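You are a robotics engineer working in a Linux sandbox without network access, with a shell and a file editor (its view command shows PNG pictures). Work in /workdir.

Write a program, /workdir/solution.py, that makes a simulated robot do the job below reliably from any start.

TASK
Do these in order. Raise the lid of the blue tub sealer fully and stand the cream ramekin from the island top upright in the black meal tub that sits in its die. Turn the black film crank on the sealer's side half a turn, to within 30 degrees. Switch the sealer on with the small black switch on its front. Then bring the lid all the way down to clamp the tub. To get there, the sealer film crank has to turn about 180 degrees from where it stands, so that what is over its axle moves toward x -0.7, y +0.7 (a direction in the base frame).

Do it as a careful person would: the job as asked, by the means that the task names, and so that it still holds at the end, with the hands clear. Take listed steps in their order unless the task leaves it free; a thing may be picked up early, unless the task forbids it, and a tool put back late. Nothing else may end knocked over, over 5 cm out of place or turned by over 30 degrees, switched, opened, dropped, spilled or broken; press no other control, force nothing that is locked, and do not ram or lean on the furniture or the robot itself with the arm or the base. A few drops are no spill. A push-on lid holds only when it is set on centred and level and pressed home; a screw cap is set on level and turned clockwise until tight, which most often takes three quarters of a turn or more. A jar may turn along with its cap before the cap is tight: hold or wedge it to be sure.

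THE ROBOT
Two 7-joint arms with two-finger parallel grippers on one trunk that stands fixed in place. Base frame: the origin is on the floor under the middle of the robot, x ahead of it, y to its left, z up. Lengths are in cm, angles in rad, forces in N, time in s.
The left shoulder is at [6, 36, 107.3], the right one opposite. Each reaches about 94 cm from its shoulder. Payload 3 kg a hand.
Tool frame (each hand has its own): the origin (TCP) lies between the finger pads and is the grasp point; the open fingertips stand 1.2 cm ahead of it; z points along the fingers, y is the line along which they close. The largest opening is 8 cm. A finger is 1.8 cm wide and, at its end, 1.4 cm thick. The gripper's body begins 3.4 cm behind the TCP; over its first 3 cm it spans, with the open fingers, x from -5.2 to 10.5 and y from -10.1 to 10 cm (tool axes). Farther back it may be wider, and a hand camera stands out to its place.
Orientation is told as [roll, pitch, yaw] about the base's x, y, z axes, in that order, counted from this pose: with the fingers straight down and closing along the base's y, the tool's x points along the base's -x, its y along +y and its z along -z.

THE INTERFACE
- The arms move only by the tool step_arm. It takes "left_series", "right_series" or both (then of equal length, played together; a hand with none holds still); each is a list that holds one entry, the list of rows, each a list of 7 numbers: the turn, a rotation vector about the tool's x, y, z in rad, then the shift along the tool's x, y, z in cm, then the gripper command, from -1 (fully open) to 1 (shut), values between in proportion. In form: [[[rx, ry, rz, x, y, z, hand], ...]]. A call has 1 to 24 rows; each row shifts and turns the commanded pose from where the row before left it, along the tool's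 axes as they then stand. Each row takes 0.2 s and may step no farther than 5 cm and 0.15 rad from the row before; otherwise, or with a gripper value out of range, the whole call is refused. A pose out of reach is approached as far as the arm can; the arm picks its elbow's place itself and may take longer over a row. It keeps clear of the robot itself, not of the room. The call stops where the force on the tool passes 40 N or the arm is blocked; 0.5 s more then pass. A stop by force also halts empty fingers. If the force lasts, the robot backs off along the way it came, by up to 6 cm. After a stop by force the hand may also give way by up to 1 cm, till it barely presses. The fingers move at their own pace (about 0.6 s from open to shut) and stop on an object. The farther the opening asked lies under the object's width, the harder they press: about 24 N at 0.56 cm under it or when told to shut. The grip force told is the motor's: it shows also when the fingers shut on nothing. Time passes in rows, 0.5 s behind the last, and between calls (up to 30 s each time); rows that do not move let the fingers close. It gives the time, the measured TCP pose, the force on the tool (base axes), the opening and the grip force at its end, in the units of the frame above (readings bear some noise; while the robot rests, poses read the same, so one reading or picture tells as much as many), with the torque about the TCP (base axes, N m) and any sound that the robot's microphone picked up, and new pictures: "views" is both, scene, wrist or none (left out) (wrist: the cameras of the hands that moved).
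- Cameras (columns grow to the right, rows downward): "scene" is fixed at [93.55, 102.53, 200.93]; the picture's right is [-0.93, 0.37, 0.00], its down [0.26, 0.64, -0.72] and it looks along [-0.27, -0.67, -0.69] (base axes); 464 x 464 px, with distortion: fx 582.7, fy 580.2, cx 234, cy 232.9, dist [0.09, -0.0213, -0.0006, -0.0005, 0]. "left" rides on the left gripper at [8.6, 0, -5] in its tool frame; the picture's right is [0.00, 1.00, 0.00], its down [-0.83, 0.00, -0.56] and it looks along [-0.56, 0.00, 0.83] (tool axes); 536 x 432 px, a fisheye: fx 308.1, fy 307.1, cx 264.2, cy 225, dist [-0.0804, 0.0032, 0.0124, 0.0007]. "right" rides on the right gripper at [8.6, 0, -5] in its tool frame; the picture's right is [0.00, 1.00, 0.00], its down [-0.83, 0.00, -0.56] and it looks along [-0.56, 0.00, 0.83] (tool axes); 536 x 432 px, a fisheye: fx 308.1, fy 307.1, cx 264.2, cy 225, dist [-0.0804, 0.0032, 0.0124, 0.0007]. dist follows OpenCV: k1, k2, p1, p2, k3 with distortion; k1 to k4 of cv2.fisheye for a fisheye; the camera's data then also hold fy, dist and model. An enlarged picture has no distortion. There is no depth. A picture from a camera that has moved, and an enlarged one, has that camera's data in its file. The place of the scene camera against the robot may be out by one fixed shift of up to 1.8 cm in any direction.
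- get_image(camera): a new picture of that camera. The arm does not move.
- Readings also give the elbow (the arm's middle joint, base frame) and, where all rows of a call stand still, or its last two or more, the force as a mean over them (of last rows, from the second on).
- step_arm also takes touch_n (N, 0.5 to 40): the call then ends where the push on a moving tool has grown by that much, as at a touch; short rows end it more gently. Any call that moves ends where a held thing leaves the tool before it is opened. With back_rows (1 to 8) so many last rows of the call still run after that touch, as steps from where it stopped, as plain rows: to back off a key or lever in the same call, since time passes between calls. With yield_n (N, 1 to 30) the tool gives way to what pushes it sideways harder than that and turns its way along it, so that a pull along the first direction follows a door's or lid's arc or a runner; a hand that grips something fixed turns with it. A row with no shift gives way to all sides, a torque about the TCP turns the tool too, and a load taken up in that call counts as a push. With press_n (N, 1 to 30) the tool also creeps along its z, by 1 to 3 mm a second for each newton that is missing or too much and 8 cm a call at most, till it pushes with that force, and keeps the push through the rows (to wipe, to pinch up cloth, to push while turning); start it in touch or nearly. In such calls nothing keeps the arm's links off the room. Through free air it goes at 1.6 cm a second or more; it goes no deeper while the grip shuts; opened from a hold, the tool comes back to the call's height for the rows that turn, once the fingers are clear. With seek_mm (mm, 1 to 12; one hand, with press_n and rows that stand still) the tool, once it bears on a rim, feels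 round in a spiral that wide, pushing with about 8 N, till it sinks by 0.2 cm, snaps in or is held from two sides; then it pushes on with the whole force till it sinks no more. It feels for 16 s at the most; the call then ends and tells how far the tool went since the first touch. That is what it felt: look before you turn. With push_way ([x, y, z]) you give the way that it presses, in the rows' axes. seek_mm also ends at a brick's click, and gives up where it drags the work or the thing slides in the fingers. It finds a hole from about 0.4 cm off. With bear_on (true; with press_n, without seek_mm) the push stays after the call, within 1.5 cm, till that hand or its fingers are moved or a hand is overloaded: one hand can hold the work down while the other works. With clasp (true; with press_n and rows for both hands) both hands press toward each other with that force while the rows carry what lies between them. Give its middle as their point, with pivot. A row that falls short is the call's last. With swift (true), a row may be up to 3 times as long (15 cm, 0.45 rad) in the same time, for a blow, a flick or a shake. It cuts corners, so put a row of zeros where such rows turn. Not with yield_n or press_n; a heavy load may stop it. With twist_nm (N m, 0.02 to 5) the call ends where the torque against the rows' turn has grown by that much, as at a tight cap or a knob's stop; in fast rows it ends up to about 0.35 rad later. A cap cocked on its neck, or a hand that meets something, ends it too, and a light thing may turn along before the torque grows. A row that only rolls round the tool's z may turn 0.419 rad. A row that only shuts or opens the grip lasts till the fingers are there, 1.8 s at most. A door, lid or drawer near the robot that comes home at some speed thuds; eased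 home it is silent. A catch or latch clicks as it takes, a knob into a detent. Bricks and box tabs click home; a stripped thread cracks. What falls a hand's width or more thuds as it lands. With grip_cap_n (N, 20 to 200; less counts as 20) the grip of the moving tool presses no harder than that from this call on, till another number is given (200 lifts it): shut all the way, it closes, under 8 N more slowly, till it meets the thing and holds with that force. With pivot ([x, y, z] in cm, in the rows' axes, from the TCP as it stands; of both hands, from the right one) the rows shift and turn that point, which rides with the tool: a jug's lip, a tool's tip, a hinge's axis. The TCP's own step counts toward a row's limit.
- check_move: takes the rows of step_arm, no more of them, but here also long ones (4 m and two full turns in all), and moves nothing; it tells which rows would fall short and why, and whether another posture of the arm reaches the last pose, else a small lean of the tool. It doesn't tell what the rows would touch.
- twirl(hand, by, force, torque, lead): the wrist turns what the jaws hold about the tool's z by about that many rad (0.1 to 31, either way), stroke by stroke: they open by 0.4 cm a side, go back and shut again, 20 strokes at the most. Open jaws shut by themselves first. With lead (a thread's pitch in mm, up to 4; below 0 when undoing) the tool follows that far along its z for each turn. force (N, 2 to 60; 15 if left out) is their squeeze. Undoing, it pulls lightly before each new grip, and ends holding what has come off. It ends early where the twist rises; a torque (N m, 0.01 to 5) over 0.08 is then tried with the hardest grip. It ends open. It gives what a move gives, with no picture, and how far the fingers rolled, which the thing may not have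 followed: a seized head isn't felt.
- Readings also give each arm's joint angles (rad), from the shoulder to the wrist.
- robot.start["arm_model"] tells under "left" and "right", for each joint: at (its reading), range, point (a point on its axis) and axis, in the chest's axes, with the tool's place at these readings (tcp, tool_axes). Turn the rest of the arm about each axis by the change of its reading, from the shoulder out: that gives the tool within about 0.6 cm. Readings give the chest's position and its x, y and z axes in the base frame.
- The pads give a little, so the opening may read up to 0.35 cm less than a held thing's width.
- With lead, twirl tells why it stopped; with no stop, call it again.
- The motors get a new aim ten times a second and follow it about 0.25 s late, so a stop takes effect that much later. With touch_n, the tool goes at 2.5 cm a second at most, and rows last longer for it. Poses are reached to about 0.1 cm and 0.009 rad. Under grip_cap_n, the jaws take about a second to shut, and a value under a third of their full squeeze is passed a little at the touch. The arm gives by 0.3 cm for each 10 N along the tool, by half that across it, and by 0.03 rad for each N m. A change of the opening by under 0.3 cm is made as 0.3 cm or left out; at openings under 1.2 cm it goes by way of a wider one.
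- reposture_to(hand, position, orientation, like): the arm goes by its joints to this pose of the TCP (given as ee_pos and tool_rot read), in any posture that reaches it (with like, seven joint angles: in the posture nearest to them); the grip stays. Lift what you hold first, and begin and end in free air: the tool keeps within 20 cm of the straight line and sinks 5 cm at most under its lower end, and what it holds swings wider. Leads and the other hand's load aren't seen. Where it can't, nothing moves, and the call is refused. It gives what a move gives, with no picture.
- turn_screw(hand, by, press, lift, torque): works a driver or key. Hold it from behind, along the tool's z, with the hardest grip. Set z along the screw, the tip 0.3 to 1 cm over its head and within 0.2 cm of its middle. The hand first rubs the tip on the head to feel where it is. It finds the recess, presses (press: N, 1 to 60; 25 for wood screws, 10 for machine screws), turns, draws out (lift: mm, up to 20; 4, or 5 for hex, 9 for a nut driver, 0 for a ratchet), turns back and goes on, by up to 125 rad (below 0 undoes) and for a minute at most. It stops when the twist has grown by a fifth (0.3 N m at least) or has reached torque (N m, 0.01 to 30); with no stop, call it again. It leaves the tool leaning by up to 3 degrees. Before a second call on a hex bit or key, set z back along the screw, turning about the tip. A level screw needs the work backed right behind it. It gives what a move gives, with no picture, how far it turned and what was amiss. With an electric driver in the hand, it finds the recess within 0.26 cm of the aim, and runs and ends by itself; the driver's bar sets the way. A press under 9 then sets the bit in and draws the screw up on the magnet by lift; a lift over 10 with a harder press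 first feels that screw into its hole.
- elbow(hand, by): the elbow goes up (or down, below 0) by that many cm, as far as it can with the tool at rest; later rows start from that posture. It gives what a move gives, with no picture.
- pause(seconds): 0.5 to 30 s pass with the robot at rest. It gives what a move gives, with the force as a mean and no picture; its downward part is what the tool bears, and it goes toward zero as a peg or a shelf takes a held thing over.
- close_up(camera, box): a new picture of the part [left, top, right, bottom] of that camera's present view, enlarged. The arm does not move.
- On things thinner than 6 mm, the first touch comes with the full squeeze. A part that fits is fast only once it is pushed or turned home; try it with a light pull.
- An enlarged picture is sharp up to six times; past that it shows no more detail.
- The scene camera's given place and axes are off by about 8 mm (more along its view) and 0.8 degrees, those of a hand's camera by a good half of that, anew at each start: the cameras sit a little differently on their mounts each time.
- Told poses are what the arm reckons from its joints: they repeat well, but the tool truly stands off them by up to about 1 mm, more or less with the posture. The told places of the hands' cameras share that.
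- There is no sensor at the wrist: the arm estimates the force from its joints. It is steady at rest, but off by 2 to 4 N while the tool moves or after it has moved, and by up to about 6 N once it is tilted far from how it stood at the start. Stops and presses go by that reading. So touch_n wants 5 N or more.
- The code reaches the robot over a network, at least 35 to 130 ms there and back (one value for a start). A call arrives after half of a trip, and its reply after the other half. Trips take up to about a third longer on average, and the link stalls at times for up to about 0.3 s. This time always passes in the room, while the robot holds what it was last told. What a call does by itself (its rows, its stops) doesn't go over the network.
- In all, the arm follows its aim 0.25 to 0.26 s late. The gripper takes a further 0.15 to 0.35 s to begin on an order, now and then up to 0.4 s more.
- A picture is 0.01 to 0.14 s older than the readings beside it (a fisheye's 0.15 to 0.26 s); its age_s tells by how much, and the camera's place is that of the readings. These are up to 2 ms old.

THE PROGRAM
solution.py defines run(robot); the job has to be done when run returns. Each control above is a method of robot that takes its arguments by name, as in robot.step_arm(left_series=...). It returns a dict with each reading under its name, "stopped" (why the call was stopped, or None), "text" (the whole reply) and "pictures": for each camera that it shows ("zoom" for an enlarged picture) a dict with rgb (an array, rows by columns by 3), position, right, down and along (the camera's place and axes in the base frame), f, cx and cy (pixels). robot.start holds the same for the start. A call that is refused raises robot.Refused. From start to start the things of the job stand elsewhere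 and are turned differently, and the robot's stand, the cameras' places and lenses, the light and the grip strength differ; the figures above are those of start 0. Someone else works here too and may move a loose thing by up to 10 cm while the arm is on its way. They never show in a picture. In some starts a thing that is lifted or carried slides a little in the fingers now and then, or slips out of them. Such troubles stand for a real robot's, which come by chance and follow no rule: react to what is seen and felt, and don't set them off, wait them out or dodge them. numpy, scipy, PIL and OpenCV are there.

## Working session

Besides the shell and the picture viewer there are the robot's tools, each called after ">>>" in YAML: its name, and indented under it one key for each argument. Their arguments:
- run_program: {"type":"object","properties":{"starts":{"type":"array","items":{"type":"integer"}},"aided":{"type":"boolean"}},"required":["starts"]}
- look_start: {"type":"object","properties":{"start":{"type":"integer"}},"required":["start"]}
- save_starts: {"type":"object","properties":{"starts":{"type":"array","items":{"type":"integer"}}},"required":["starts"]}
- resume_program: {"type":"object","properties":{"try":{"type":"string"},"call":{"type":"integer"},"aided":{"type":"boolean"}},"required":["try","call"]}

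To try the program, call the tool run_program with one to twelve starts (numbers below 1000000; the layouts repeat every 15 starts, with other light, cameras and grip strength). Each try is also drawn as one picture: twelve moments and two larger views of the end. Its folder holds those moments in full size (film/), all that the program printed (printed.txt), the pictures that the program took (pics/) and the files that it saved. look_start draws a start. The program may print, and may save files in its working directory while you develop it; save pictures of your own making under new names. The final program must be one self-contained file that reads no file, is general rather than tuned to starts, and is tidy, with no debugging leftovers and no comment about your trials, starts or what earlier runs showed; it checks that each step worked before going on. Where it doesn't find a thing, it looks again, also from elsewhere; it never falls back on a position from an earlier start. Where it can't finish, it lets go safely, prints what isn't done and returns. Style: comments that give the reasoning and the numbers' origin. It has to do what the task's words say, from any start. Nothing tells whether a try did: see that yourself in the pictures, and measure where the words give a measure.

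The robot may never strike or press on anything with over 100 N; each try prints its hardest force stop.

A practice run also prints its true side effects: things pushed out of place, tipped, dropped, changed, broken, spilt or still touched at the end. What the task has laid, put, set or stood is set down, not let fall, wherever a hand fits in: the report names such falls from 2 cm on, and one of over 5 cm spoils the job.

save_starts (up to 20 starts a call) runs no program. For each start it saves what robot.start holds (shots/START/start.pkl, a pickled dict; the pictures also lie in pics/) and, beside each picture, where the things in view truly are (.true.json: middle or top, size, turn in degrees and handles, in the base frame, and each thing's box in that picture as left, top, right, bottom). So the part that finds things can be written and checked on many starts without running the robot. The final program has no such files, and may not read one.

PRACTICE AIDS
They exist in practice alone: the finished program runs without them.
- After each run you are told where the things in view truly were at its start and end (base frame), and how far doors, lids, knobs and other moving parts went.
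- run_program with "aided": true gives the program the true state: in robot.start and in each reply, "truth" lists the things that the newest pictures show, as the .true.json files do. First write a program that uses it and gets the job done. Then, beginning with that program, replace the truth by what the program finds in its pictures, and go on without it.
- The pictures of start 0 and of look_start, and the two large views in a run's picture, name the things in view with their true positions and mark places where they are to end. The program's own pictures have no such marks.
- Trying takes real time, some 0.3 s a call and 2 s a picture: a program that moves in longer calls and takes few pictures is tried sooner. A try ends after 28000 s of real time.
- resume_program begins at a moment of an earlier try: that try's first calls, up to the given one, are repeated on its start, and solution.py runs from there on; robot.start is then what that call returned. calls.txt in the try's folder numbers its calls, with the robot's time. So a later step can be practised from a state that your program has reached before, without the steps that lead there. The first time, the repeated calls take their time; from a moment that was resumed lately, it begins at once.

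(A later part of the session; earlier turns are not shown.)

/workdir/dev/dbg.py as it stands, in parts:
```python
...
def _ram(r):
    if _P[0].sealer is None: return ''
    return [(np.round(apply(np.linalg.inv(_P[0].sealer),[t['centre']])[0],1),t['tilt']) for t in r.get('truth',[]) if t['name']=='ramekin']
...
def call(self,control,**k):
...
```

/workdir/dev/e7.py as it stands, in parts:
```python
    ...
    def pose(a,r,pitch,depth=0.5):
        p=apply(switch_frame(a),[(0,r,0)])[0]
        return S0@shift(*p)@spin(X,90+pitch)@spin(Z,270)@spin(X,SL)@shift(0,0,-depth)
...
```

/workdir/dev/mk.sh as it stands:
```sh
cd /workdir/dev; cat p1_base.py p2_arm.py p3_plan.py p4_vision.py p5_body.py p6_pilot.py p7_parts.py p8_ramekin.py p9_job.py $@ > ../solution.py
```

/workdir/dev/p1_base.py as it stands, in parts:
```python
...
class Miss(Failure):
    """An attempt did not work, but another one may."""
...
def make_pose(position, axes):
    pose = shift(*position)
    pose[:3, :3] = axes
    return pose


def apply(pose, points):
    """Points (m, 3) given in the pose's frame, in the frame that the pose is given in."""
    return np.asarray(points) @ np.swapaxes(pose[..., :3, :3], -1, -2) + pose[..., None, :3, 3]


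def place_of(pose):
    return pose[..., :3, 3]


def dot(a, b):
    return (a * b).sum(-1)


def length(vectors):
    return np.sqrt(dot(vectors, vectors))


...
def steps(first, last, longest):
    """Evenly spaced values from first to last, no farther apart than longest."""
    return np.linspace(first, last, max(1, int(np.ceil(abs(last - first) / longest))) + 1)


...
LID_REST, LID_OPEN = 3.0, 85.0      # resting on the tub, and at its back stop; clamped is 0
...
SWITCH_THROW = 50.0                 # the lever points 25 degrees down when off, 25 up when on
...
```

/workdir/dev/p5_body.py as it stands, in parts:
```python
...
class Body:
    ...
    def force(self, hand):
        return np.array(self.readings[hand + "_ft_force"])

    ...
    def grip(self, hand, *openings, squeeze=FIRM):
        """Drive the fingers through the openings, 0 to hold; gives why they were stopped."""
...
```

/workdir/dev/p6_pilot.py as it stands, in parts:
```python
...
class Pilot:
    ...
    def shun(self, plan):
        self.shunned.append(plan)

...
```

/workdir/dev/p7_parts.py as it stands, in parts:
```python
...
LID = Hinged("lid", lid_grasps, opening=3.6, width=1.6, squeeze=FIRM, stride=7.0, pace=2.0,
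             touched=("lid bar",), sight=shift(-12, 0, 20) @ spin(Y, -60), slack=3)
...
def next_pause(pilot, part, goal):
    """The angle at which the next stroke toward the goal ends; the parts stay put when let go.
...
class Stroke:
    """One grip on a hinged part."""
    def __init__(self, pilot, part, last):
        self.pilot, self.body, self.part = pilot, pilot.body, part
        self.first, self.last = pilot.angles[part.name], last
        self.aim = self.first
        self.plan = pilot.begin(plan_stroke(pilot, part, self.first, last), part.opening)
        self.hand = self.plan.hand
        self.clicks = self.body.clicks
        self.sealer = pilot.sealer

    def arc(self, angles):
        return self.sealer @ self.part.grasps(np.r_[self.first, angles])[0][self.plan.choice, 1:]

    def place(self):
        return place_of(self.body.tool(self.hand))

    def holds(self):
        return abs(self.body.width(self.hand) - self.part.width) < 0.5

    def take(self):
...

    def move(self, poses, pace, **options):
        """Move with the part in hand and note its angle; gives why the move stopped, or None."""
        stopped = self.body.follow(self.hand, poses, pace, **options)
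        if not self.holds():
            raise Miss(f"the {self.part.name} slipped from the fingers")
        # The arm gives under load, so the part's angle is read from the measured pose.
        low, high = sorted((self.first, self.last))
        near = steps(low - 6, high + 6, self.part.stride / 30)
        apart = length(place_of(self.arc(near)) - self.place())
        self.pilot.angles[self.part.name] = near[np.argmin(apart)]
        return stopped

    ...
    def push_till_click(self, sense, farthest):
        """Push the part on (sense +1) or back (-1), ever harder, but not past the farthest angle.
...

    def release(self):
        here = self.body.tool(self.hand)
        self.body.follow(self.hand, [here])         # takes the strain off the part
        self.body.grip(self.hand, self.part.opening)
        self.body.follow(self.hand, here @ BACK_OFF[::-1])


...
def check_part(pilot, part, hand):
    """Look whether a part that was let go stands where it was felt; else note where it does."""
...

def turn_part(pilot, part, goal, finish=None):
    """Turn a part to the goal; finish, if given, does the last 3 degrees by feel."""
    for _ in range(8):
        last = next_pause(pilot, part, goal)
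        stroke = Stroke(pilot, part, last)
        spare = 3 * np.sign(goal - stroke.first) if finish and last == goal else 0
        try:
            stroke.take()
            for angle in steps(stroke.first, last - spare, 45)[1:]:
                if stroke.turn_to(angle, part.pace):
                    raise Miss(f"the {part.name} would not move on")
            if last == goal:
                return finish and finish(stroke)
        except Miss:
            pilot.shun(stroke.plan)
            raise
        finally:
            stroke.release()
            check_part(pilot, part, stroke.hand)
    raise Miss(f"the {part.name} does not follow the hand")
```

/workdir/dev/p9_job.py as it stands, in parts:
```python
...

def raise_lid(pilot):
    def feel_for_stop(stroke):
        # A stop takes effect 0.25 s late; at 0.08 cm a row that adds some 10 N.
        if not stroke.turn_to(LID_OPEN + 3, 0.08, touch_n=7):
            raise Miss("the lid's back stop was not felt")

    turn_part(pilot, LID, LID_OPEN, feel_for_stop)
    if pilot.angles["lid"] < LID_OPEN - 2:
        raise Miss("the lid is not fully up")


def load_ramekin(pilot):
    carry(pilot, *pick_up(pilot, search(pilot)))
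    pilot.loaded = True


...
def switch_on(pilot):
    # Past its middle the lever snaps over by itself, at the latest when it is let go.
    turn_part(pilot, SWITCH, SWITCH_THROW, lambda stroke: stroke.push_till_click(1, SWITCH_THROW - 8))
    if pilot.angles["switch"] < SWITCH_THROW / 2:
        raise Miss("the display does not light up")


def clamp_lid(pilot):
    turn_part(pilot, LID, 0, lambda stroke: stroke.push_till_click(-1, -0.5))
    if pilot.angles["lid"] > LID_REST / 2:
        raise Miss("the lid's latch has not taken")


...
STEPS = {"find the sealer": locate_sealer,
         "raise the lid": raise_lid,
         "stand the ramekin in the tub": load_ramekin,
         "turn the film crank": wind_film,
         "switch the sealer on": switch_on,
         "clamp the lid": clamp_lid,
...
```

```bash
cd /workdir; python3 - <<'E'
p='dev/p7_parts.py'; s=open(p).read()
a=s.index('    def move(self, poses'); b=s.index('    def release(self):')
s=s[:a]+'''    def move(self, poses):
        """Move with the part in hand and note its angle; gives why the move stopped, or None."""
        stopped = self.body.follow(self.hand, poses, self.part.pace)
        if not self.holds():
            raise Miss(f"the {self.part.name} slipped from the fingers")
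        # The arm gives under load, so the part's angle is read from the measured pose.
        low, high = sorted((self.first, self.last))
        near = steps(low - 6, high + 6, self.part.stride / 30)
        apart = length(place_of(self.arc(near)) - self.place())
        self.pilot.angles[self.part.name] = near[np.argmin(apart)]
        return stopped

    def turn_to(self, angle):
        """Follow the arc, in legs of 45 degrees after which the grip is checked."""
        marks = steps(self.first, angle, 45)
        for leg in zip(marks, marks[1:]):
            if self.move(self.arc(steps(*leg, self.part.stride)[1:])):
                raise Miss(f"the {self.part.name} would not move on")

    def push(self, sense, home):
        """Push the part on (sense +1) or back (-1), ever harder, till it clicks or is home.

        home(angle, force) tells the latter.  The aim is kept straight ahead of the measured
        pose, so that no force goes into the hinge; each step of 0.15 cm adds about 4 N.
        """
        for _ in range(30):
            angle = self.pilot.angles[self.part.name]
            here, ahead = self.arc([angle, angle + sense])
            way = place_of(ahead - here) / length(place_of(ahead - here))
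            if self.body.clicks > self.clicks or home(angle, -dot(self.body.force(self.hand), way)):
                return
            lead = dot(place_of(self.body.aim[self.hand]) - self.place(), way) + 0.15
            if self.move([make_pose(self.place() + lead * way, here[:3, :3])]):
                return

'''+s[b:]
s=s.replace('''        self.aim = self.first
''','')
a=s.index('def turn_part(')
s=s[:a]+'''def turn_part(pilot, part, goal, home=None):
    """Turn a part to the goal.  With home (see Stroke.push), the last 3 degrees go by feel."""
    sense = 1 if goal else -1
    for _ in range(8):
        last = next_pause(pilot, part, goal)
        stroke = Stroke(pilot, part, last)
        try:
            stroke.take()
            if home and last == goal:
                stroke.turn_to(goal - 3 * sense)
                stroke.push(sense, home)
            else:
                stroke.turn_to(last)
        except Miss:
            pilot.shun(stroke.plan)
            raise
        finally:
            stroke.release()
            check_part(pilot, part, stroke.hand)
        if last == goal:
            return
    raise Miss(f"the {part.name} does not follow the hand")
'''
open(p,'w').write(s)
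p='dev/p9_job.py'; s=open(p).read()
a=s.index('def raise_lid('); b=s.index('def load_ramekin(')
s=s[:a]+'''def raise_lid(pilot):
    # On its way the lid resists with about 10 N; 18 N near the end is its back stop.
    turn_part(pilot, LID, LID_OPEN, lambda angle, force: angle > LID_OPEN - 1 and force > 18)
    if pilot.angles["lid"] < LID_OPEN - 1.5:
        raise Miss("the lid is not fully up")


'''+s[b:]
s=s.replace("lambda stroke: stroke.push_till_click(1, SWITCH_THROW - 8))","lambda angle, force: angle > SWITCH_THROW - 8)")
s=s.replace("lambda stroke: stroke.push_till_click(-1, -0.5))","lambda angle, force: angle < -0.5)")
open(p,'w').write(s)
E
cat > dev/e8.py <<'E'

for k in list(STEPS)[3:]: del STEPS[k]
_carry=carry; _dropped=[]
def carry(pilot,hand,path):
    if not _dropped:
        _dropped.append(1); body=pilot.body; _f=body.follow
        import zlib
        ys=[24,19,16,14,12,10,8,5]; Y0=ys[zlib.crc32(body.robot.start['pictures']['scene']['rgb'].tobytes())%8]
        def follow(h,poses,pace):
            body.follow=_f
            P=apply(np.linalg.inv(pilot.sealer),place_of(poses)); k=max(3,int(np.argmax(P[:,1]<Y0)))
            _f(h,poses[:k],pace); body.opening[h]=2.0; _f(h,poses[k:k+1],pace); body.call('pause',seconds=1); body.grip(h,0)
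            print('dropped at',np.round(P[k],1),_ram(body.robot.get_image(camera='scene')) or _ram(body.robot.get_image(camera=h)))
            return 'slip'
        body.follow=follow
    return _carry(pilot,hand,path)
E
sh dev/mk.sh dbg.py e8.py; python3 -c "import solution"; rm -f log.txt
```

```text
(no output)
```

>>> run_program:
  starts: [46,47,48,50,53,55,57,58]
  aided: true

```text
start 46: the program crashed; ended at 139 s after 105 calls; force stops 0; side effects: island ramekin broken; island ramekin was dropped, not set down; picture: runs/019_start46/film.png
truly, at the start (base frame, cm): sealer lid middle [71.0, 2.4, 101.6], turned to 3.0 degrees (shut 0.0, open 85.0); ramekin middle [59.7, 31.3, 90.0], turned 3.0 degrees; sealer film crank middle [70.1, -13.7, 97.2], turned to -0.0 degrees (shut 0.0, open 360.0); tub sealer power switch middle [81.0, 16.5, 90.9], turned to -0.0 degrees (shut 0.0, open 50.0)
truly, at the end (base frame, cm): sealer lid middle [71.0, -7.7, 113.0], turned to 85.0 degrees (shut 0.0, open 85.0); ramekin middle [1144.8, -3543.0, -6000.0], turned -174.0 degrees; meal tub middle [71.0, 3.0, 96.7], turned 0.0 degrees; sealer film crank middle [70.1, -13.7, 97.2], turned to -0.0 degrees (shut 0.0, open 360.0); tub sealer power switch middle [81.0, 16.5, 90.9], turned to -0.0 degrees (shut 0.0, open 50.0); sponge middle [90.1, 11.5, 89.8]; label printer print button middle [95.5, 2.2, 94.5], slid to -0.0 (shut 0.0, open 0.5); probe thermometer middle [72.8, 45.8, 89.1], turned -180.0 degrees; label printer middle [99.0, -0.8, 91.0], turned 180.0 degrees; label printer power switch middle [103.0, 2.5, 95.4], turned to -0.0 degrees (shut 0.0, open 50.0); tea towel middle [103.0, 27.0, 88.3], its own corners [[93.9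, 35.2, 88.1], [93.8, 34.5, 88.3], [94.4, 34.7, 88.5], [94.7, 34.9, 88.7]], 26% lying open; printer roll cover middle [99.0, -6.5, 95.3], turned to -0.0 degrees (shut 0.0, open 95.0); fork drawer middle [75.3, -2.7, 71.0], slid to 0.0 (shut 0.0, open 38.4); spray bottle middle [109.5, 11.0, 101.5], turned 90.0 degrees; label printer plug middle [100.0, -15.8, 107.5], turned -180.0 degrees; label printer cord middle [99.5, -13.7, 94.2]
truly, parts that move: sealer lid turns from 0 (shut) to 85 (open) degrees: 3 at the start, 2.8 to 85 on the way, 85 at the end; sealer film crank turns from 0 (shut) to 360 (open) degrees: -0 at the start, -0 to -0 on the way, -0 at the end; tub sealer power switch turns from 0 (shut) to 50 (open) degrees: -0 at the start, -0 to -0 on the way, -0 at the end; label printer print button slides from 0 (shut) to 5 (open) mm: -0 at the start, -0 to -0 on the way, -0 at the end; printer roll cover turns from 0 (shut) to 95 (open) degrees: -0 at the start, -0 to -0 on the way, -0 at the end; spray bottle trigger turns from 0 (shut) to 20 (open) degrees: -0 at the start, -0 to -0 on the way, -0 at the end; label printer power switch turns from 0 (shut) to 50 (open) degrees: -0 at the start, -0 to -0 on the way, -0 at the end; thermometer switch slides from 0 (shut) to 12 (open) mm: 0 at the start, 0 to 0 on the way, 0 at the end
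Trying again: the ramekin is not where it was seen.
Trying again: the ramekin is not where it was seen.
Traceback (most recent call last):
  File "solution.py", line 1374, in run
    persist(step, pilot)
    ~~~~~~~^^^^^^^^^^^^^
  File "solution.py", line 1436, in persist
    _persist(logged,pilot)
    ~~~~~~~~^^^^^^^^^^^^^^
  File "solution.py", line 1364, in persist
    return step(pilot)
  File "solution.py", line 1434, in logged
    try: step(p)
         ~~~~^^^
  File "solution.py", line 1324, in load_ramekin
    carry(pilot, *pick_up(pilot, search(pilot)))
    ~~~~~^^^^^^^^^^^^^^^^^^^^^^^^^^^^^^^^^^^^^^^
  File "solution.py", line 1458, in carry
    return _carry(pilot,hand,path)
  File "solution.py", line 1265, in carry
    arrived = (not body.follow(hand, path[PINCH + 1:OVER_TUB + 1], 2.0)
                   ~~~~~~~~~~~^^^^^^^^^^^^^^^^^^^^^^^^^^^^^^^^^^^^^^^^^
  File "solution.py", line 1454, in follow
    _f(h,poses[:k],pace); body.opening[h]=2.0; _f(h,poses[k:k+1],pace); body.call('pause',seconds=1); body.grip(h,0)
                                                                        ~~~~~~~~~^^^^^^^^^^^^^^^^^^^
  File "solution.py", line 1408, in call
    elif 'truth' in r: note(n,'pic',k['camera'],_ram(r),{t['name'][-5:]:t['now'] for t in r['truth'] if 'sealer' in t['name']})
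                                    ~^^^^^^^^^^
KeyError: 'camera'

start 47: the program crashed; ended at 112 s after 78 calls; force stops 0; side effects: island ramekin was dropped, not set down; ramekin was let fall 6 cm into its place; picture: runs/019_start47/film.png
truly, at the start (base frame, cm): sealer lid middle [71.0, 2.4, 101.6], turned to 3.0 degrees (shut 0.0, open 85.0); ramekin middle [62.5, 29.4, 90.0], turned 58.0 degrees; sealer film crank middle [70.1, -13.7, 97.2], turned to -0.0 degrees (shut 0.0, open 360.0); tub sealer power switch middle [81.0, 16.5, 90.9], turned to -0.0 degrees (shut 0.0, open 50.0)
truly, at the end (base frame, cm): sealer lid middle [71.0, -7.7, 113.0], turned to 85.0 degrees (shut 0.0, open 85.0); ramekin middle [70.9, 4.1, 96.9], turned -22.0 degrees; meal tub middle [71.0, 3.0, 96.7], turned 0.0 degrees; sealer film crank middle [70.1, -13.7, 97.2], turned to -0.0 degrees (shut 0.0, open 360.0); tub sealer power switch middle [81.0, 16.5, 90.9], turned to -0.0 degrees (shut 0.0, open 50.0); sponge middle [90.1, 11.5, 89.8]; printer roll cover middle [99.0, -6.5, 95.3], turned to -0.0 degrees (shut 0.0, open 95.0); label printer middle [99.0, -0.8, 91.0], turned 180.0 degrees; fork drawer middle [75.3, -2.7, 71.0], slid to 0.0 (shut 0.0, open 38.4); label printer plug middle [100.0, -15.8, 107.5], turned -180.0 degrees; label printer cord middle [99.5, -13.7, 94.2]; probe thermometer middle [72.8, 41.7, 89.1], turned -180.0 degrees; thermometer switch middle [83.3, 41.7, 90.7], slid to 0.0 (shut 0.0, open 1.2)
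truly, parts that move: sealer lid turns from 0 (shut) to 85 (open) degrees: 3 at the start, 3 to 85 on the way, 85 at the end; sealer film crank turns from 0 (shut) to 360 (open) degrees: -0 at the start, -0 to -0 on the way, -0 at the end; tub sealer power switch turns from 0 (shut) to 50 (open) degrees: -0 at the start, -0 to -0 on the way, -0 at the end; label printer print button slides from 0 (shut) to 5 (open) mm: -0 at the start, -0 to -0 on the way, -0 at the end; printer roll cover turns from 0 (shut) to 95 (open) degrees: -0 at the start, -0 to -0 on the way, -0 at the end; spray bottle trigger turns from 0 (shut) to 20 (open) degrees: -0 at the start, -0 to -0 on the way, -0 at the end; label printer power switch turns from 0 (shut) to 50 (open) degrees: -0 at the start, -0 to -0 on the way, -0 at the end; thermometer switch slides from 0 (shut) to 12 (open) mm: 0 at the start, 0 to 0 on the way, 0 at the end
Traceback (most recent call last):
  File "solution.py", line 1374, in run
    persist(step, pilot)
    ~~~~~~~^^^^^^^^^^^^^
  File "solution.py", line 1436, in persist
    _persist(logged,pilot)
    ~~~~~~~~^^^^^^^^^^^^^^
  File "solution.py", line 1364, in persist
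    return step(pilot)
  File "solution.py", line 1434, in logged
    try: step(p)
         ~~~~^^^
  File "solution.py", line 1324, in load_ramekin
    carry(pilot, *pick_up(pilot, search(pilot)))
    ~~~~~^^^^^^^^^^^^^^^^^^^^^^^^^^^^^^^^^^^^^^^
  File "solution.py", line 1458, in carry
    return _carry(pilot,hand,path)
  File "solution.py", line 1265, in carry
    arrived = (not body.follow(hand, path[PINCH + 1:OVER_TUB + 1], 2.0)
                   ~~~~~~~~~~~^^^^^^^^^^^^^^^^^^^^^^^^^^^^^^^^^^^^^^^^^
  File "solution.py", line 1454, in follow
    _f(h,poses[:k],pace); body.opening[h]=2.0; _f(h,poses[k:k+1],pace); body.call('pause',seconds=1); body.grip(h,0)
                                                                        ~~~~~~~~~^^^^^^^^^^^^^^^^^^^
  File "solution.py", line 1408, in call
    elif 'truth' in r: note(n,'pic',k['camera'],_ram(r),{t['name'][-5:]:t['now'] for t in r['truth'] if 'sealer' in t['name']})
                                    ~^^^^^^^^^^
KeyError: 'camera'

start 48: the program crashed; ended at 95 s after 70 calls; force stops 0; side effects: island ramekin tipped; island ramekin was dropped, not set down; ramekin was let fall 11 cm into its place; picture: runs/019_start48/film.png
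truly, at the start (base frame, cm): sealer lid middle [71.0, -27.6, 101.6], turned to 3.0 degrees (shut 0.0, open 85.0); ramekin middle [61.7, 5.9, 90.0], turned 90.0 degrees; sealer film crank middle [70.0, -43.7, 97.2], turned to -0.0 degrees (shut 0.0, open 360.0); tub sealer power switch middle [81.0, -13.6, 90.9], turned to -0.0 degrees (shut 0.0, open 50.0)
truly, at the end (base frame, cm): sealer lid middle [71.0, -37.7, 113.0], turned to 85.0 degrees (shut 0.0, open 85.0); ramekin middle [66.2, 1.7, 91.9], turned 1.0 degrees; meal tub middle [71.0, -27.0, 96.7], turned 0.0 degrees; sealer film crank middle [70.0, -43.7, 97.2], turned to -0.0 degrees (shut 0.0, open 360.0); tub sealer power switch middle [81.0, -13.6, 90.9], turned to -0.0 degrees (shut 0.0, open 50.0); probe thermometer middle [72.7, -3.0, 89.1], turned 177.0 degrees; thermometer switch middle [83.2, -3.5, 90.7], slid to 0.07 (shut 0.0, open 1.2); sponge middle [90.1, -18.5, 89.8]; label printer print button middle [95.5, -27.8, 94.5], slid to -0.0 (shut 0.0, open 0.5); label printer middle [99.0, -30.8, 91.0], turned 180.0 degrees; printer roll cover middle [99.0, -36.5, 95.3], turned to -0.0 degrees (shut 0.0, open 95.0); label printer power switch middle [103.0, -27.5, 95.4], turned to -0.0 degrees (shut 0.0, open 50.0); label printer plug middle [100.0, -45.8, 107.5], turned 180.0 degrees; tea towel middle [103.0, -3.0, 88.3], its own corners [[93.9, 5.2, 88.1], [93.8, 4.5, 88.3], [94.4, 4.7, 88.5], [94.7, 4.9, 88.7]], 26% lying open; label printer cord middle [99.5, -43.8, 94.2]
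truly, parts that move: sealer lid turns from 0 (shut) to 85 (open) degrees: 3 at the start, 2.9 to 85 on the way, 85 at the end; sealer film crank turns from 0 (shut) to 360 (open) degrees: -0 at the start, -0 to -0 on the way, -0 at the end; tub sealer power switch turns from 0 (shut) to 50 (open) degrees: -0 at the start, -0 to -0 on the way, -0 at the end; label printer print button slides from 0 (shut) to 5 (open) mm: -0 at the start, -0 to -0 on the way, -0 at the end; thermometer switch slides from 0 (shut) to 12 (open) mm: 0 at the start, 0 to 0.7 on the way, 0.7 at the end; spray bottle trigger turns from 0 (shut) to 20 (open) degrees: -0 at the start, -0 to -0 on the way, -0 at the end; printer roll cover turns from 0 (shut) to 95 (open) degrees: -0 at the start, -0 to -0 on the way, -0 at the end; label printer power switch turns from 0 (shut) to 50 (open) degrees: -0 at the start, -0 to -0 on the way, -0 at the end
Traceback (most recent call last):
  File "solution.py", line 1374, in run
    persist(step, pilot)
    ~~~~~~~^^^^^^^^^^^^^
  File "solution.py", line 1436, in persist
    _persist(logged,pilot)
    ~~~~~~~~^^^^^^^^^^^^^^
  File "solution.py", line 1364, in persist
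    return step(pilot)
  File "solution.py", line 1434, in logged
    try: step(p)
         ~~~~^^^
  File "solution.py", line 1324, in load_ramekin
    carry(pilot, *pick_up(pilot, search(pilot)))
    ~~~~~^^^^^^^^^^^^^^^^^^^^^^^^^^^^^^^^^^^^^^^
  File "solution.py", line 1458, in carry
    return _carry(pilot,hand,path)
  File "solution.py", line 1265, in carry
    arrived = (not body.follow(hand, path[PINCH + 1:OVER_TUB + 1], 2.0)
                   ~~~~~~~~~~~^^^^^^^^^^^^^^^^^^^^^^^^^^^^^^^^^^^^^^^^^
  File "solution.py", line 1454, in follow
    _f(h,poses[:k],pace); body.opening[h]=2.0; _f(h,poses[k:k+1],pace); body.call('pause',seconds=1); body.grip(h,0)
                                                                        ~~~~~~~~~^^^^^^^^^^^^^^^^^^^
  File "solution.py", line 1408, in call
    elif 'truth' in r: note(n,'pic',k['camera'],_ram(r),{t['name'][-5:]:t['now'] for t in r['truth'] if 'sealer' in t['name']})
                                    ~^^^^^^^^^^
KeyError: 'camera'

start 50: the program crashed; ended at 106 s after 75 calls; force stops 0; side effects: ramekin was let fall 3 cm into its place; picture: runs/019_start50/film.png
truly, at the start (base frame, cm): sealer lid middle [69.7, 30.7, 101.6], turned to 3.0 degrees (shut 0.0, open 85.0); ramekin middle [40.0, 48.1, 90.0], turned 138.0 degrees; meal tub middle [69.3, 31.1, 96.7], turned 45.0 degrees; sealer film crank middle [80.4, 18.6, 97.2], turned to -0.0 degrees (shut 0.0, open 360.0); tub sealer power switch middle [66.9, 47.7, 90.9], turned to -0.0 degrees (shut 0.0, open 50.0)
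truly, at the end (base frame, cm): sealer lid middle [76.9, 23.5, 113.0], turned to 85.0 degrees (shut 0.0, open 85.0); ramekin middle [62.4, 35.5, 100.9], turned 153.0 degrees; meal tub middle [69.4, 31.1, 96.7], turned 45.0 degrees; sealer film crank middle [80.4, 18.6, 97.2], turned to -0.0 degrees (shut 0.0, open 360.0); tub sealer power switch middle [66.9, 47.7, 90.9], turned to -0.0 degrees (shut 0.0, open 50.0); sponge middle [76.8, 50.6, 89.8]; label printer print button middle [87.2, 47.9, 94.5], slid to -0.0 (shut 0.0, open 0.5); label printer middle [91.7, 48.3, 91.0], turned -135.0 degrees; printer roll cover middle [95.8, 44.2, 95.3], turned to -0.0 degrees (shut 0.0, open 95.0); label printer power switch middle [92.3, 53.4, 95.4], turned to -0.0 degrees (shut 0.0, open 50.0); label printer plug middle [103.1, 38.3, 107.5], turned -135.0 degrees; fork drawer middle [76.3, 30.1, 71.0], slid to 0.0 (shut 0.0, open 38.4); label printer cord middle [101.3, 39.4, 94.2]; spray bottle trigger middle [93.5, 61.4, 110.5], turned to -0.0 degrees (shut 0.0, open 20.0); spray bottle middle [90.9, 64.0, 101.5], turned 135.0 degrees; tea towel middle [75.0, 70.7, 88.3], its own corners [[62.7, 70.1, 88.1], [63.1, 69.5, 88.3], [63.5, 70.1, 88.5], [63.5, 70.4, 88.7]], 26% lying open
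truly, parts that move: sealer lid turns from 0 (shut) to 85 (open) degrees: 3 at the start, 2.7 to 85 on the way, 85 at the end; sealer film crank turns from 0 (shut) to 360 (open) degrees: -0 at the start, -0 to -0 on the way, -0 at the end; tub sealer power switch turns from 0 (shut) to 50 (open) degrees: -0 at the start, -0 to -0 on the way, -0 at the end; label printer print button slides from 0 (shut) to 5 (open) mm: -0 at the start, -0 to -0 on the way, -0 at the end; spray bottle trigger turns from 0 (shut) to 20 (open) degrees: -0 at the start, -0 to -0 on the way, -0 at the end; printer roll cover turns from 0 (shut) to 95 (open) degrees: -0 at the start, -0 to -0 on the way, -0 at the end; label printer power switch turns from 0 (shut) to 50 (open) degrees: -0 at the start, -0 to -0 on the way, -0 at the end; thermometer switch slides from 0 (shut) to 12 (open) mm: 0 at the start, 0 to 0 on the way, 0 at the end
Traceback (most recent call last):
  File "solution.py", line 1374, in run
    persist(step, pilot)
    ~~~~~~~^^^^^^^^^^^^^
  File "solution.py", line 1436, in persist
    _persist(logged,pilot)
    ~~~~~~~~^^^^^^^^^^^^^^
  File "solution.py", line 1364, in persist
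    return step(pilot)
  File "solution.py", line 1434, in logged
    try: step(p)
         ~~~~^^^
  File "solution.py", line 1324, in load_ramekin
    carry(pilot, *pick_up(pilot, search(pilot)))
    ~~~~~^^^^^^^^^^^^^^^^^^^^^^^^^^^^^^^^^^^^^^^
  File "solution.py", line 1458, in carry
    return _carry(pilot,hand,path)
  File "solution.py", line 1265, in carry
    arrived = (not body.follow(hand, path[PINCH + 1:OVER_TUB + 1], 2.0)
                   ~~~~~~~~~~~^^^^^^^^^^^^^^^^^^^^^^^^^^^^^^^^^^^^^^^^^
  File "solution.py", line 1454, in follow
    _f(h,poses[:k],pace); body.opening[h]=2.0; _f(h,poses[k:k+1],pace); body.call('pause',seconds=1); body.grip(h,0)
                                                                        ~~~~~~~~~^^^^^^^^^^^^^^^^^^^
  File "solution.py", line 1408, in call
    elif 'truth' in r: note(n,'pic',k['camera'],_ram(r),{t['name'][-5:]:t['now'] for t in r['truth'] if 'sealer' in t['name']})
                                    ~^^^^^^^^^^
KeyError: 'camera'

start 53: the program crashed; ended at 97 s after 68 calls; force stops 0; side effects: island ramekin tipped; island ramekin was dropped, not set down; picture: runs/019_start53/film.png
truly, at the start (base frame, cm): sealer lid middle [71.0, 22.4, 101.6], turned to 3.0 degrees (shut 0.0, open 85.0); ramekin middle [65.6, 48.8, 90.0], turned -163.0 degrees; sealer film crank middle [70.1, 6.3, 97.2], turned to -0.0 degrees (shut 0.0, open 360.0); tub sealer power switch middle [81.0, 36.5, 90.9], turned to -0.0 degrees (shut 0.0, open 50.0)
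truly, at the end (base frame, cm): sealer lid middle [71.0, 12.3, 113.0], turned to 85.0 degrees (shut 0.0, open 85.0); ramekin middle [56.5, 53.6, 91.9], turned -84.0 degrees; meal tub middle [71.0, 23.0, 96.7], turned 0.0 degrees; sealer film crank middle [70.1, 6.3, 97.2], turned to -0.0 degrees (shut 0.0, open 360.0); tub sealer power switch middle [81.0, 36.5, 90.9], turned to -0.0 degrees (shut 0.0, open 50.0); sponge middle [90.1, 31.5, 89.8]; label printer print button middle [95.5, 22.2, 94.5], slid to -0.0 (shut 0.0, open 0.5); probe thermometer middle [72.8, 60.0, 89.1], turned -180.0 degrees; thermometer switch middle [83.3, 60.0, 90.7], slid to 0.0 (shut 0.0, open 1.2); fork drawer middle [75.3, 17.3, 71.0], slid to 0.0 (shut 0.0, open 38.4); label printer middle [99.0, 19.2, 91.0], turned 180.0 degrees; printer roll cover middle [99.0, 13.5, 95.3], turned to -0.0 degrees (shut 0.0, open 95.0); label printer power switch middle [103.0, 22.5, 95.4], turned to -0.0 degrees (shut 0.0, open 50.0); label printer plug middle [100.0, 4.2, 107.5], turned -180.0 degrees; label printer cord middle [99.5, 6.3, 94.2]; tea towel middle [103.0, 47.0, 88.3], its own corners [[93.9, 55.2, 88.1], [93.8, 54.5, 88.3], [94.4, 54.7, 88.5], [94.7, 54.9, 88.7]], 26% lying open
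truly, parts that move: sealer lid turns from 0 (shut) to 85 (open) degrees: 3 at the start, 3 to 85 on the way, 85 at the end; sealer film crank turns from 0 (shut) to 360 (open) degrees: -0 at the start, -0 to -0 on the way, -0 at the end; tub sealer power switch turns from 0 (shut) to 50 (open) degrees: -0 at the start, -0 to -0 on the way, -0 at the end; label printer print button slides from 0 (shut) to 5 (open) mm: -0 at the start, -0 to -0 on the way, -0 at the end; spray bottle trigger turns from 0 (shut) to 20 (open) degrees: -0 at the start, -0 to -0 on the way, -0 at the end; printer roll cover turns from 0 (shut) to 95 (open) degrees: -0 at the start, -0 to -0 on the way, -0 at the end; label printer power switch turns from 0 (shut) to 50 (open) degrees: -0 at the start, -0 to -0 on the way, -0 at the end; fork drawer slides from 0 (shut) to 384 (open) mm: 0 at the start, 0 to 0 on the way, 0 at the end
Traceback (most recent call last):
  File "solution.py", line 1374, in run
    persist(step, pilot)
    ~~~~~~~^^^^^^^^^^^^^
  File "solution.py", line 1436, in persist
    _persist(logged,pilot)
    ~~~~~~~~^^^^^^^^^^^^^^
  File "solution.py", line 1364, in persist
    return step(pilot)
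  File "solution.py", line 1434, in logged
    try: step(p)
         ~~~~^^^
  File "solution.py", line 1324, in load_ramekin
    carry(pilot, *pick_up(pilot, search(pilot)))
    ~~~~~^^^^^^^^^^^^^^^^^^^^^^^^^^^^^^^^^^^^^^^
  File "solution.py", line 1458, in carry
    return _carry(pilot,hand,path)
  File "solution.py", line 1265, in carry
    arrived = (not body.follow(hand, path[PINCH + 1:OVER_TUB + 1], 2.0)
                   ~~~~~~~~~~~^^^^^^^^^^^^^^^^^^^^^^^^^^^^^^^^^^^^^^^^^
  File "solution.py", line 1454, in follow
    _f(h,poses[:k],pace); body.opening[h]=2.0; _f(h,poses[k:k+1],pace); body.call('pause',seconds=1); body.grip(h,0)
                                                                        ~~~~~~~~~^^^^^^^^^^^^^^^^^^^
  File "solution.py", line 1408, in call
    elif 'truth' in r: note(n,'pic',k['camera'],_ram(r),{t['name'][-5:]:t['now'] for t in r['truth'] if 'sealer' in t['name']})
                                    ~^^^^^^^^^^
KeyError: 'camera'

start 55: the program crashed; ended at 97 s after 74 calls; force stops 0; side effects: island ramekin was dropped, not set down; ramekin was let fall 13 cm into its place; picture: runs/019_start55/film.png
truly, at the start (base frame, cm): sealer lid middle [66.2, 34.2, 101.6], turned to 3.0 degrees (shut 0.0, open 85.0); ramekin middle [41.6, 52.8, 90.0], turned -138.0 degrees; sealer film crank middle [76.9, 22.2, 97.2], turned to -0.0 degrees (shut 0.0, open 360.0); tub sealer power switch middle [63.3, 51.2, 90.9], turned to -0.0 degrees (shut 0.0, open 50.0)
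truly, at the end (base frame, cm): sealer lid middle [73.3, 27.1, 113.0], turned to 85.0 degrees (shut 0.0, open 85.0); ramekin middle [51.5, 44.2, 90.0], turned 143.0 degrees; meal tub middle [65.8, 34.6, 96.7], turned 45.0 degrees; sealer film crank middle [76.9, 22.2, 97.2], turned to -0.0 degrees (shut 0.0, open 360.0); tub sealer power switch middle [63.3, 51.2, 90.9], turned to -0.0 degrees (shut 0.0, open 50.0); probe thermometer middle [52.0, 50.4, 89.1], turned -141.0 degrees; thermometer switch middle [60.2, 57.1, 90.7], slid to 0.0 (shut 0.0, open 1.2); sponge middle [73.2, 54.1, 89.8]; label printer print button middle [83.7, 51.4, 94.5], slid to -0.0 (shut 0.0, open 0.5); label printer middle [88.2, 51.8, 91.0], turned -135.0 degrees; label printer power switch middle [88.8, 56.9, 95.4], turned to -0.0 degrees (shut 0.0, open 50.0); printer roll cover middle [92.3, 47.7, 95.3], turned to -0.0 degrees (shut 0.0, open 95.0); tea towel middle [71.5, 74.3, 88.3], its own corners [[59.2, 73.6, 88.1], [59.6, 73.1, 88.3], [59.9, 73.6, 88.5], [60.0, 74.0, 88.7]], 26% lying open; spray bottle middle [87.3, 67.5, 101.5], turned 135.0 degrees; fork drawer middle [72.8, 33.7, 71.0], slid to 0.0 (shut 0.0, open 38.4); label printer cord middle [97.8, 43.0, 94.2]
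truly, parts that move: sealer lid turns from 0 (shut) to 85 (open) degrees: 3 at the start, 2.9 to 85 on the way, 85 at the end; sealer film crank turns from 0 (shut) to 360 (open) degrees: -0 at the start, -0 to -0 on the way, -0 at the end; tub sealer power switch turns from 0 (shut) to 50 (open) degrees: -0 at the start, -0 to -0 on the way, -0 at the end; label printer print button slides from 0 (shut) to 5 (open) mm: -0 at the start, -0 to -0 on the way, -0 at the end; printer roll cover turns from 0 (shut) to 95 (open) degrees: -0 at the start, -0 to -0 on the way, -0 at the end; spray bottle trigger turns from 0 (shut) to 20 (open) degrees: -0 at the start, -0 to -0 on the way, -0 at the end; label printer power switch turns from 0 (shut) to 50 (open) degrees: -0 at the start, -0 to -0 on the way, -0 at the end; thermometer switch slides from 0 (shut) to 12 (open) mm: 0 at the start, 0 to 0 on the way, 0 at the end
Traceback (most recent call last):
  File "solution.py", line 1374, in run
    persist(step, pilot)
    ~~~~~~~^^^^^^^^^^^^^
  File "solution.py", line 1436, in persist
    _persist(logged,pilot)
    ~~~~~~~~^^^^^^^^^^^^^^
  File "solution.py", line 1364, in persist
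    return step(pilot)
  File "solution.py", line 1434, in logged
    try: step(p)
         ~~~~^^^
  File "solution.py", line 1324, in load_ramekin
    carry(pilot, *pick_up(pilot, search(pilot)))
    ~~~~~^^^^^^^^^^^^^^^^^^^^^^^^^^^^^^^^^^^^^^^
  File "solution.py", line 1458, in carry
    return _carry(pilot,hand,path)
  File "solution.py", line 1265, in carry
    arrived = (not body.follow(hand, path[PINCH + 1:OVER_TUB + 1], 2.0)
                   ~~~~~~~~~~~^^^^^^^^^^^^^^^^^^^^^^^^^^^^^^^^^^^^^^^^^
  File "solution.py", line 1454, in follow
    _f(h,poses[:k],pace); body.opening[h]=2.0; _f(h,poses[k:k+1],pace); body.call('pause',seconds=1); body.grip(h,0)
                                                                        ~~~~~~~~~^^^^^^^^^^^^^^^^^^^
  File "solution.py", line 1408, in call
    elif 'truth' in r: note(n,'pic',k['camera'],_ram(r),{t['name'][-5:]:t['now'] for t in r['truth'] if 'sealer' in t['name']})
                                    ~^^^^^^^^^^
KeyError: 'camera'

start 57: the program crashed; ended at 100 s after 71 calls; force stops 0; side effects: island ramekin tipped; ramekin was let fall 3 cm into its place; picture: runs/019_start57/film.png
truly, at the start (base frame, cm): sealer lid middle [71.0, -22.6, 101.6], turned to 3.0 degrees (shut 0.0, open 85.0); ramekin middle [76.2, 9.0, 90.0], turned 96.0 degrees; sealer film crank middle [70.1, -38.7, 97.2], turned to -0.0 degrees (shut 0.0, open 360.0); tub sealer power switch middle [81.0, -8.5, 90.9], turned to -0.0 degrees (shut 0.0, open 50.0)
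truly, at the end (base frame, cm): sealer lid middle [71.0, -32.7, 113.0], turned to 85.0 degrees (shut 0.0, open 85.0); ramekin middle [71.8, -19.0, 99.0], turned 25.0 degrees; meal tub middle [71.0, -21.9, 96.7], turned 0.0 degrees; sealer film crank middle [70.1, -38.7, 97.2], turned to -0.0 degrees (shut 0.0, open 360.0); tub sealer power switch middle [81.0, -8.5, 90.9], turned to -0.0 degrees (shut 0.0, open 50.0); probe thermometer middle [72.8, -1.4, 89.1], turned -180.0 degrees; thermometer switch middle [83.3, -1.4, 90.7], slid to 0.0 (shut 0.0, open 1.2); sponge middle [90.1, -13.5, 89.8]; label printer print button middle [95.5, -22.8, 94.5], slid to -0.0 (shut 0.0, open 0.5); printer roll cover middle [99.0, -31.5, 95.3], turned to -0.0 degrees (shut 0.0, open 95.0); label printer middle [99.0, -25.8, 91.0], turned 180.0 degrees; label printer power switch middle [103.0, -22.5, 95.4], turned to -0.0 degrees (shut 0.0, open 50.0); label printer plug middle [100.0, -40.8, 107.5], turned -180.0 degrees; label printer cord middle [99.5, -38.7, 94.2]; spray bottle trigger middle [109.5, -17.7, 110.5], turned to -0.0 degrees (shut 0.0, open 20.0); spray bottle middle [109.5, -14.0, 101.5], turned 90.0 degrees
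truly, parts that move: sealer lid turns from 0 (shut) to 85 (open) degrees: 3 at the start, 2.9 to 85 on the way, 85 at the end; sealer film crank turns from 0 (shut) to 360 (open) degrees: -0 at the start, -0 to -0 on the way, -0 at the end; tub sealer power switch turns from 0 (shut) to 50 (open) degrees: -0 at the start, -0 to -0 on the way, -0 at the end; label printer print button slides from 0 (shut) to 5 (open) mm: -0 at the start, -0 to -0 on the way, -0 at the end; printer roll cover turns from 0 (shut) to 95 (open) degrees: -0 at the start, -0 to -0 on the way, -0 at the end; label printer power switch turns from 0 (shut) to 50 (open) degrees: -0 at the start, -0 to -0 on the way, -0 at the end; spray bottle trigger turns from 0 (shut) to 20 (open) degrees: -0 at the start, -0 to -0 on the way, -0 at the end; thermometer switch slides from 0 (shut) to 12 (open) mm: 0 at the start, 0 to 0 on the way, 0 at the end
Traceback (most recent call last):
  File "solution.py", line 1374, in run
    persist(step, pilot)
    ~~~~~~~^^^^^^^^^^^^^
  File "solution.py", line 1436, in persist
    _persist(logged,pilot)
    ~~~~~~~~^^^^^^^^^^^^^^
  File "solution.py", line 1364, in persist
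    return step(pilot)
  File "solution.py", line 1434, in logged
    try: step(p)
         ~~~~^^^
  File "solution.py", line 1324, in load_ramekin
    carry(pilot, *pick_up(pilot, search(pilot)))
    ~~~~~^^^^^^^^^^^^^^^^^^^^^^^^^^^^^^^^^^^^^^^
  File "solution.py", line 1458, in carry
    return _carry(pilot,hand,path)
  File "solution.py", line 1265, in carry
    arrived = (not body.follow(hand, path[PINCH + 1:OVER_TUB + 1], 2.0)
                   ~~~~~~~~~~~^^^^^^^^^^^^^^^^^^^^^^^^^^^^^^^^^^^^^^^^^
  File "solution.py", line 1454, in follow
    _f(h,poses[:k],pace); body.opening[h]=2.0; _f(h,poses[k:k+1],pace); body.call('pause',seconds=1); body.grip(h,0)
                                                                        ~~~~~~~~~^^^^^^^^^^^^^^^^^^^
  File "solution.py", line 1408, in call
    elif 'truth' in r: note(n,'pic',k['camera'],_ram(r),{t['name'][-5:]:t['now'] for t in r['truth'] if 'sealer' in t['name']})
                                    ~^^^^^^^^^^
KeyError: 'camera'

start 58: the program crashed; ended at 97 s after 67 calls; force stops 0; side effects: island ramekin tipped; island ramekin was dropped, not set down; ramekin was let fall 11 cm into its place; picture: runs/019_start58/film.png
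truly, at the start (base frame, cm): sealer lid middle [47.4, -16.0, 101.6], turned to 3.0 degrees (shut 0.0, open 85.0); ramekin middle [74.0, -0.5, 90.0], turned 61.0 degrees; sealer film crank middle [31.3, -15.1, 97.2], turned to -0.0 degrees (shut 0.0, open 360.0); tub sealer power switch middle [61.5, -26.0, 90.9], turned to -0.0 degrees (shut 0.0, open 50.0); label printer plug middle [29.2, -45.0, 107.5], turned 90.0 degrees
truly, at the end (base frame, cm): sealer lid middle [37.3, -16.0, 113.0], turned to 85.0 degrees (shut 0.0, open 85.0); ramekin middle [64.5, -12.1, 91.9], turned -2.0 degrees; meal tub middle [48.0, -16.0, 96.7], turned -90.0 degrees; sealer film crank middle [31.3, -15.1, 97.2], turned to -0.0 degrees (shut 0.0, open 360.0); tub sealer power switch middle [61.5, -26.0, 90.9], turned to -0.0 degrees (shut 0.0, open 50.0); sponge middle [56.5, -35.1, 89.8]; label printer print button middle [47.2, -40.5, 94.5], slid to -0.0 (shut 0.0, open 0.5); label printer plug middle [29.2, -45.0, 107.5], turned 90.0 degrees; fork drawer middle [42.3, -20.3, 71.0], slid to 0.0 (shut 0.0, open 38.4); probe thermometer middle [96.2, -17.8, 89.1], turned 90.0 degrees
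truly, parts that move: sealer lid turns from 0 (shut) to 85 (open) degrees: 3 at the start, 2.8 to 85 on the way, 85 at the end; sealer film crank turns from 0 (shut) to 360 (open) degrees: -0 at the start, -0 to -0 on the way, -0 at the end; tub sealer power switch turns from 0 (shut) to 50 (open) degrees: -0 at the start, -0 to -0 on the way, -0 at the end; label printer print button slides from 0 (shut) to 5 (open) mm: -0 at the start, -0 to -0 on the way, -0 at the end; spray bottle trigger turns from 0 (shut) to 20 (open) degrees: -0 at the start, -0 to -0 on the way, -0 at the end; printer roll cover turns from 0 (shut) to 95 (open) degrees: -0 at the start, -0 to -0 on the way, -0 at the end; label printer power switch turns from 0 (shut) to 50 (open) degrees: -0 at the start, -0 to -0 on the way, -0 at the end; thermometer switch slides from 0 (shut) to 12 (open) mm: 0 at the start, 0 to 0 on the way, 0 at the end
Traceback (most recent call last):
  File "solution.py", line 1374, in run
    persist(step, pilot)
    ~~~~~~~^^^^^^^^^^^^^
  File "solution.py", line 1436, in persist
    _persist(logged,pilot)
    ~~~~~~~~^^^^^^^^^^^^^^
  File "solution.py", line 1364, in persist
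    return step(pilot)
  File "solution.py", line 1434, in logged
    try: step(p)
         ~~~~^^^
  File "solution.py", line 1324, in load_ramekin
    carry(pilot, *pick_up(pilot, search(pilot)))
    ~~~~~^^^^^^^^^^^^^^^^^^^^^^^^^^^^^^^^^^^^^^^
  File "solution.py", line 1458, in carry
    return _carry(pilot,hand,path)
  File "solution.py", line 1265, in carry
    arrived = (not body.follow(hand, path[PINCH + 1:OVER_TUB + 1], 2.0)
                   ~~~~~~~~~~~^^^^^^^^^^^^^^^^^^^^^^^^^^^^^^^^^^^^^^^^^
  File "solution.py", line 1454, in follow
    _f(h,poses[:k],pace); body.opening[h]=2.0; _f(h,poses[k:k+1],pace); body.call('pause',seconds=1); body.grip(h,0)
                                                                        ~~~~~~~~~^^^^^^^^^^^^^^^^^^^
  File "solution.py", line 1408, in call
    elif 'truth' in r: note(n,'pic',k['camera'],_ram(r),{t['name'][-5:]:t['now'] for t in r['truth'] if 'sealer' in t['name']})
                                    ~^^^^^^^^^^
KeyError: 'camera'
```

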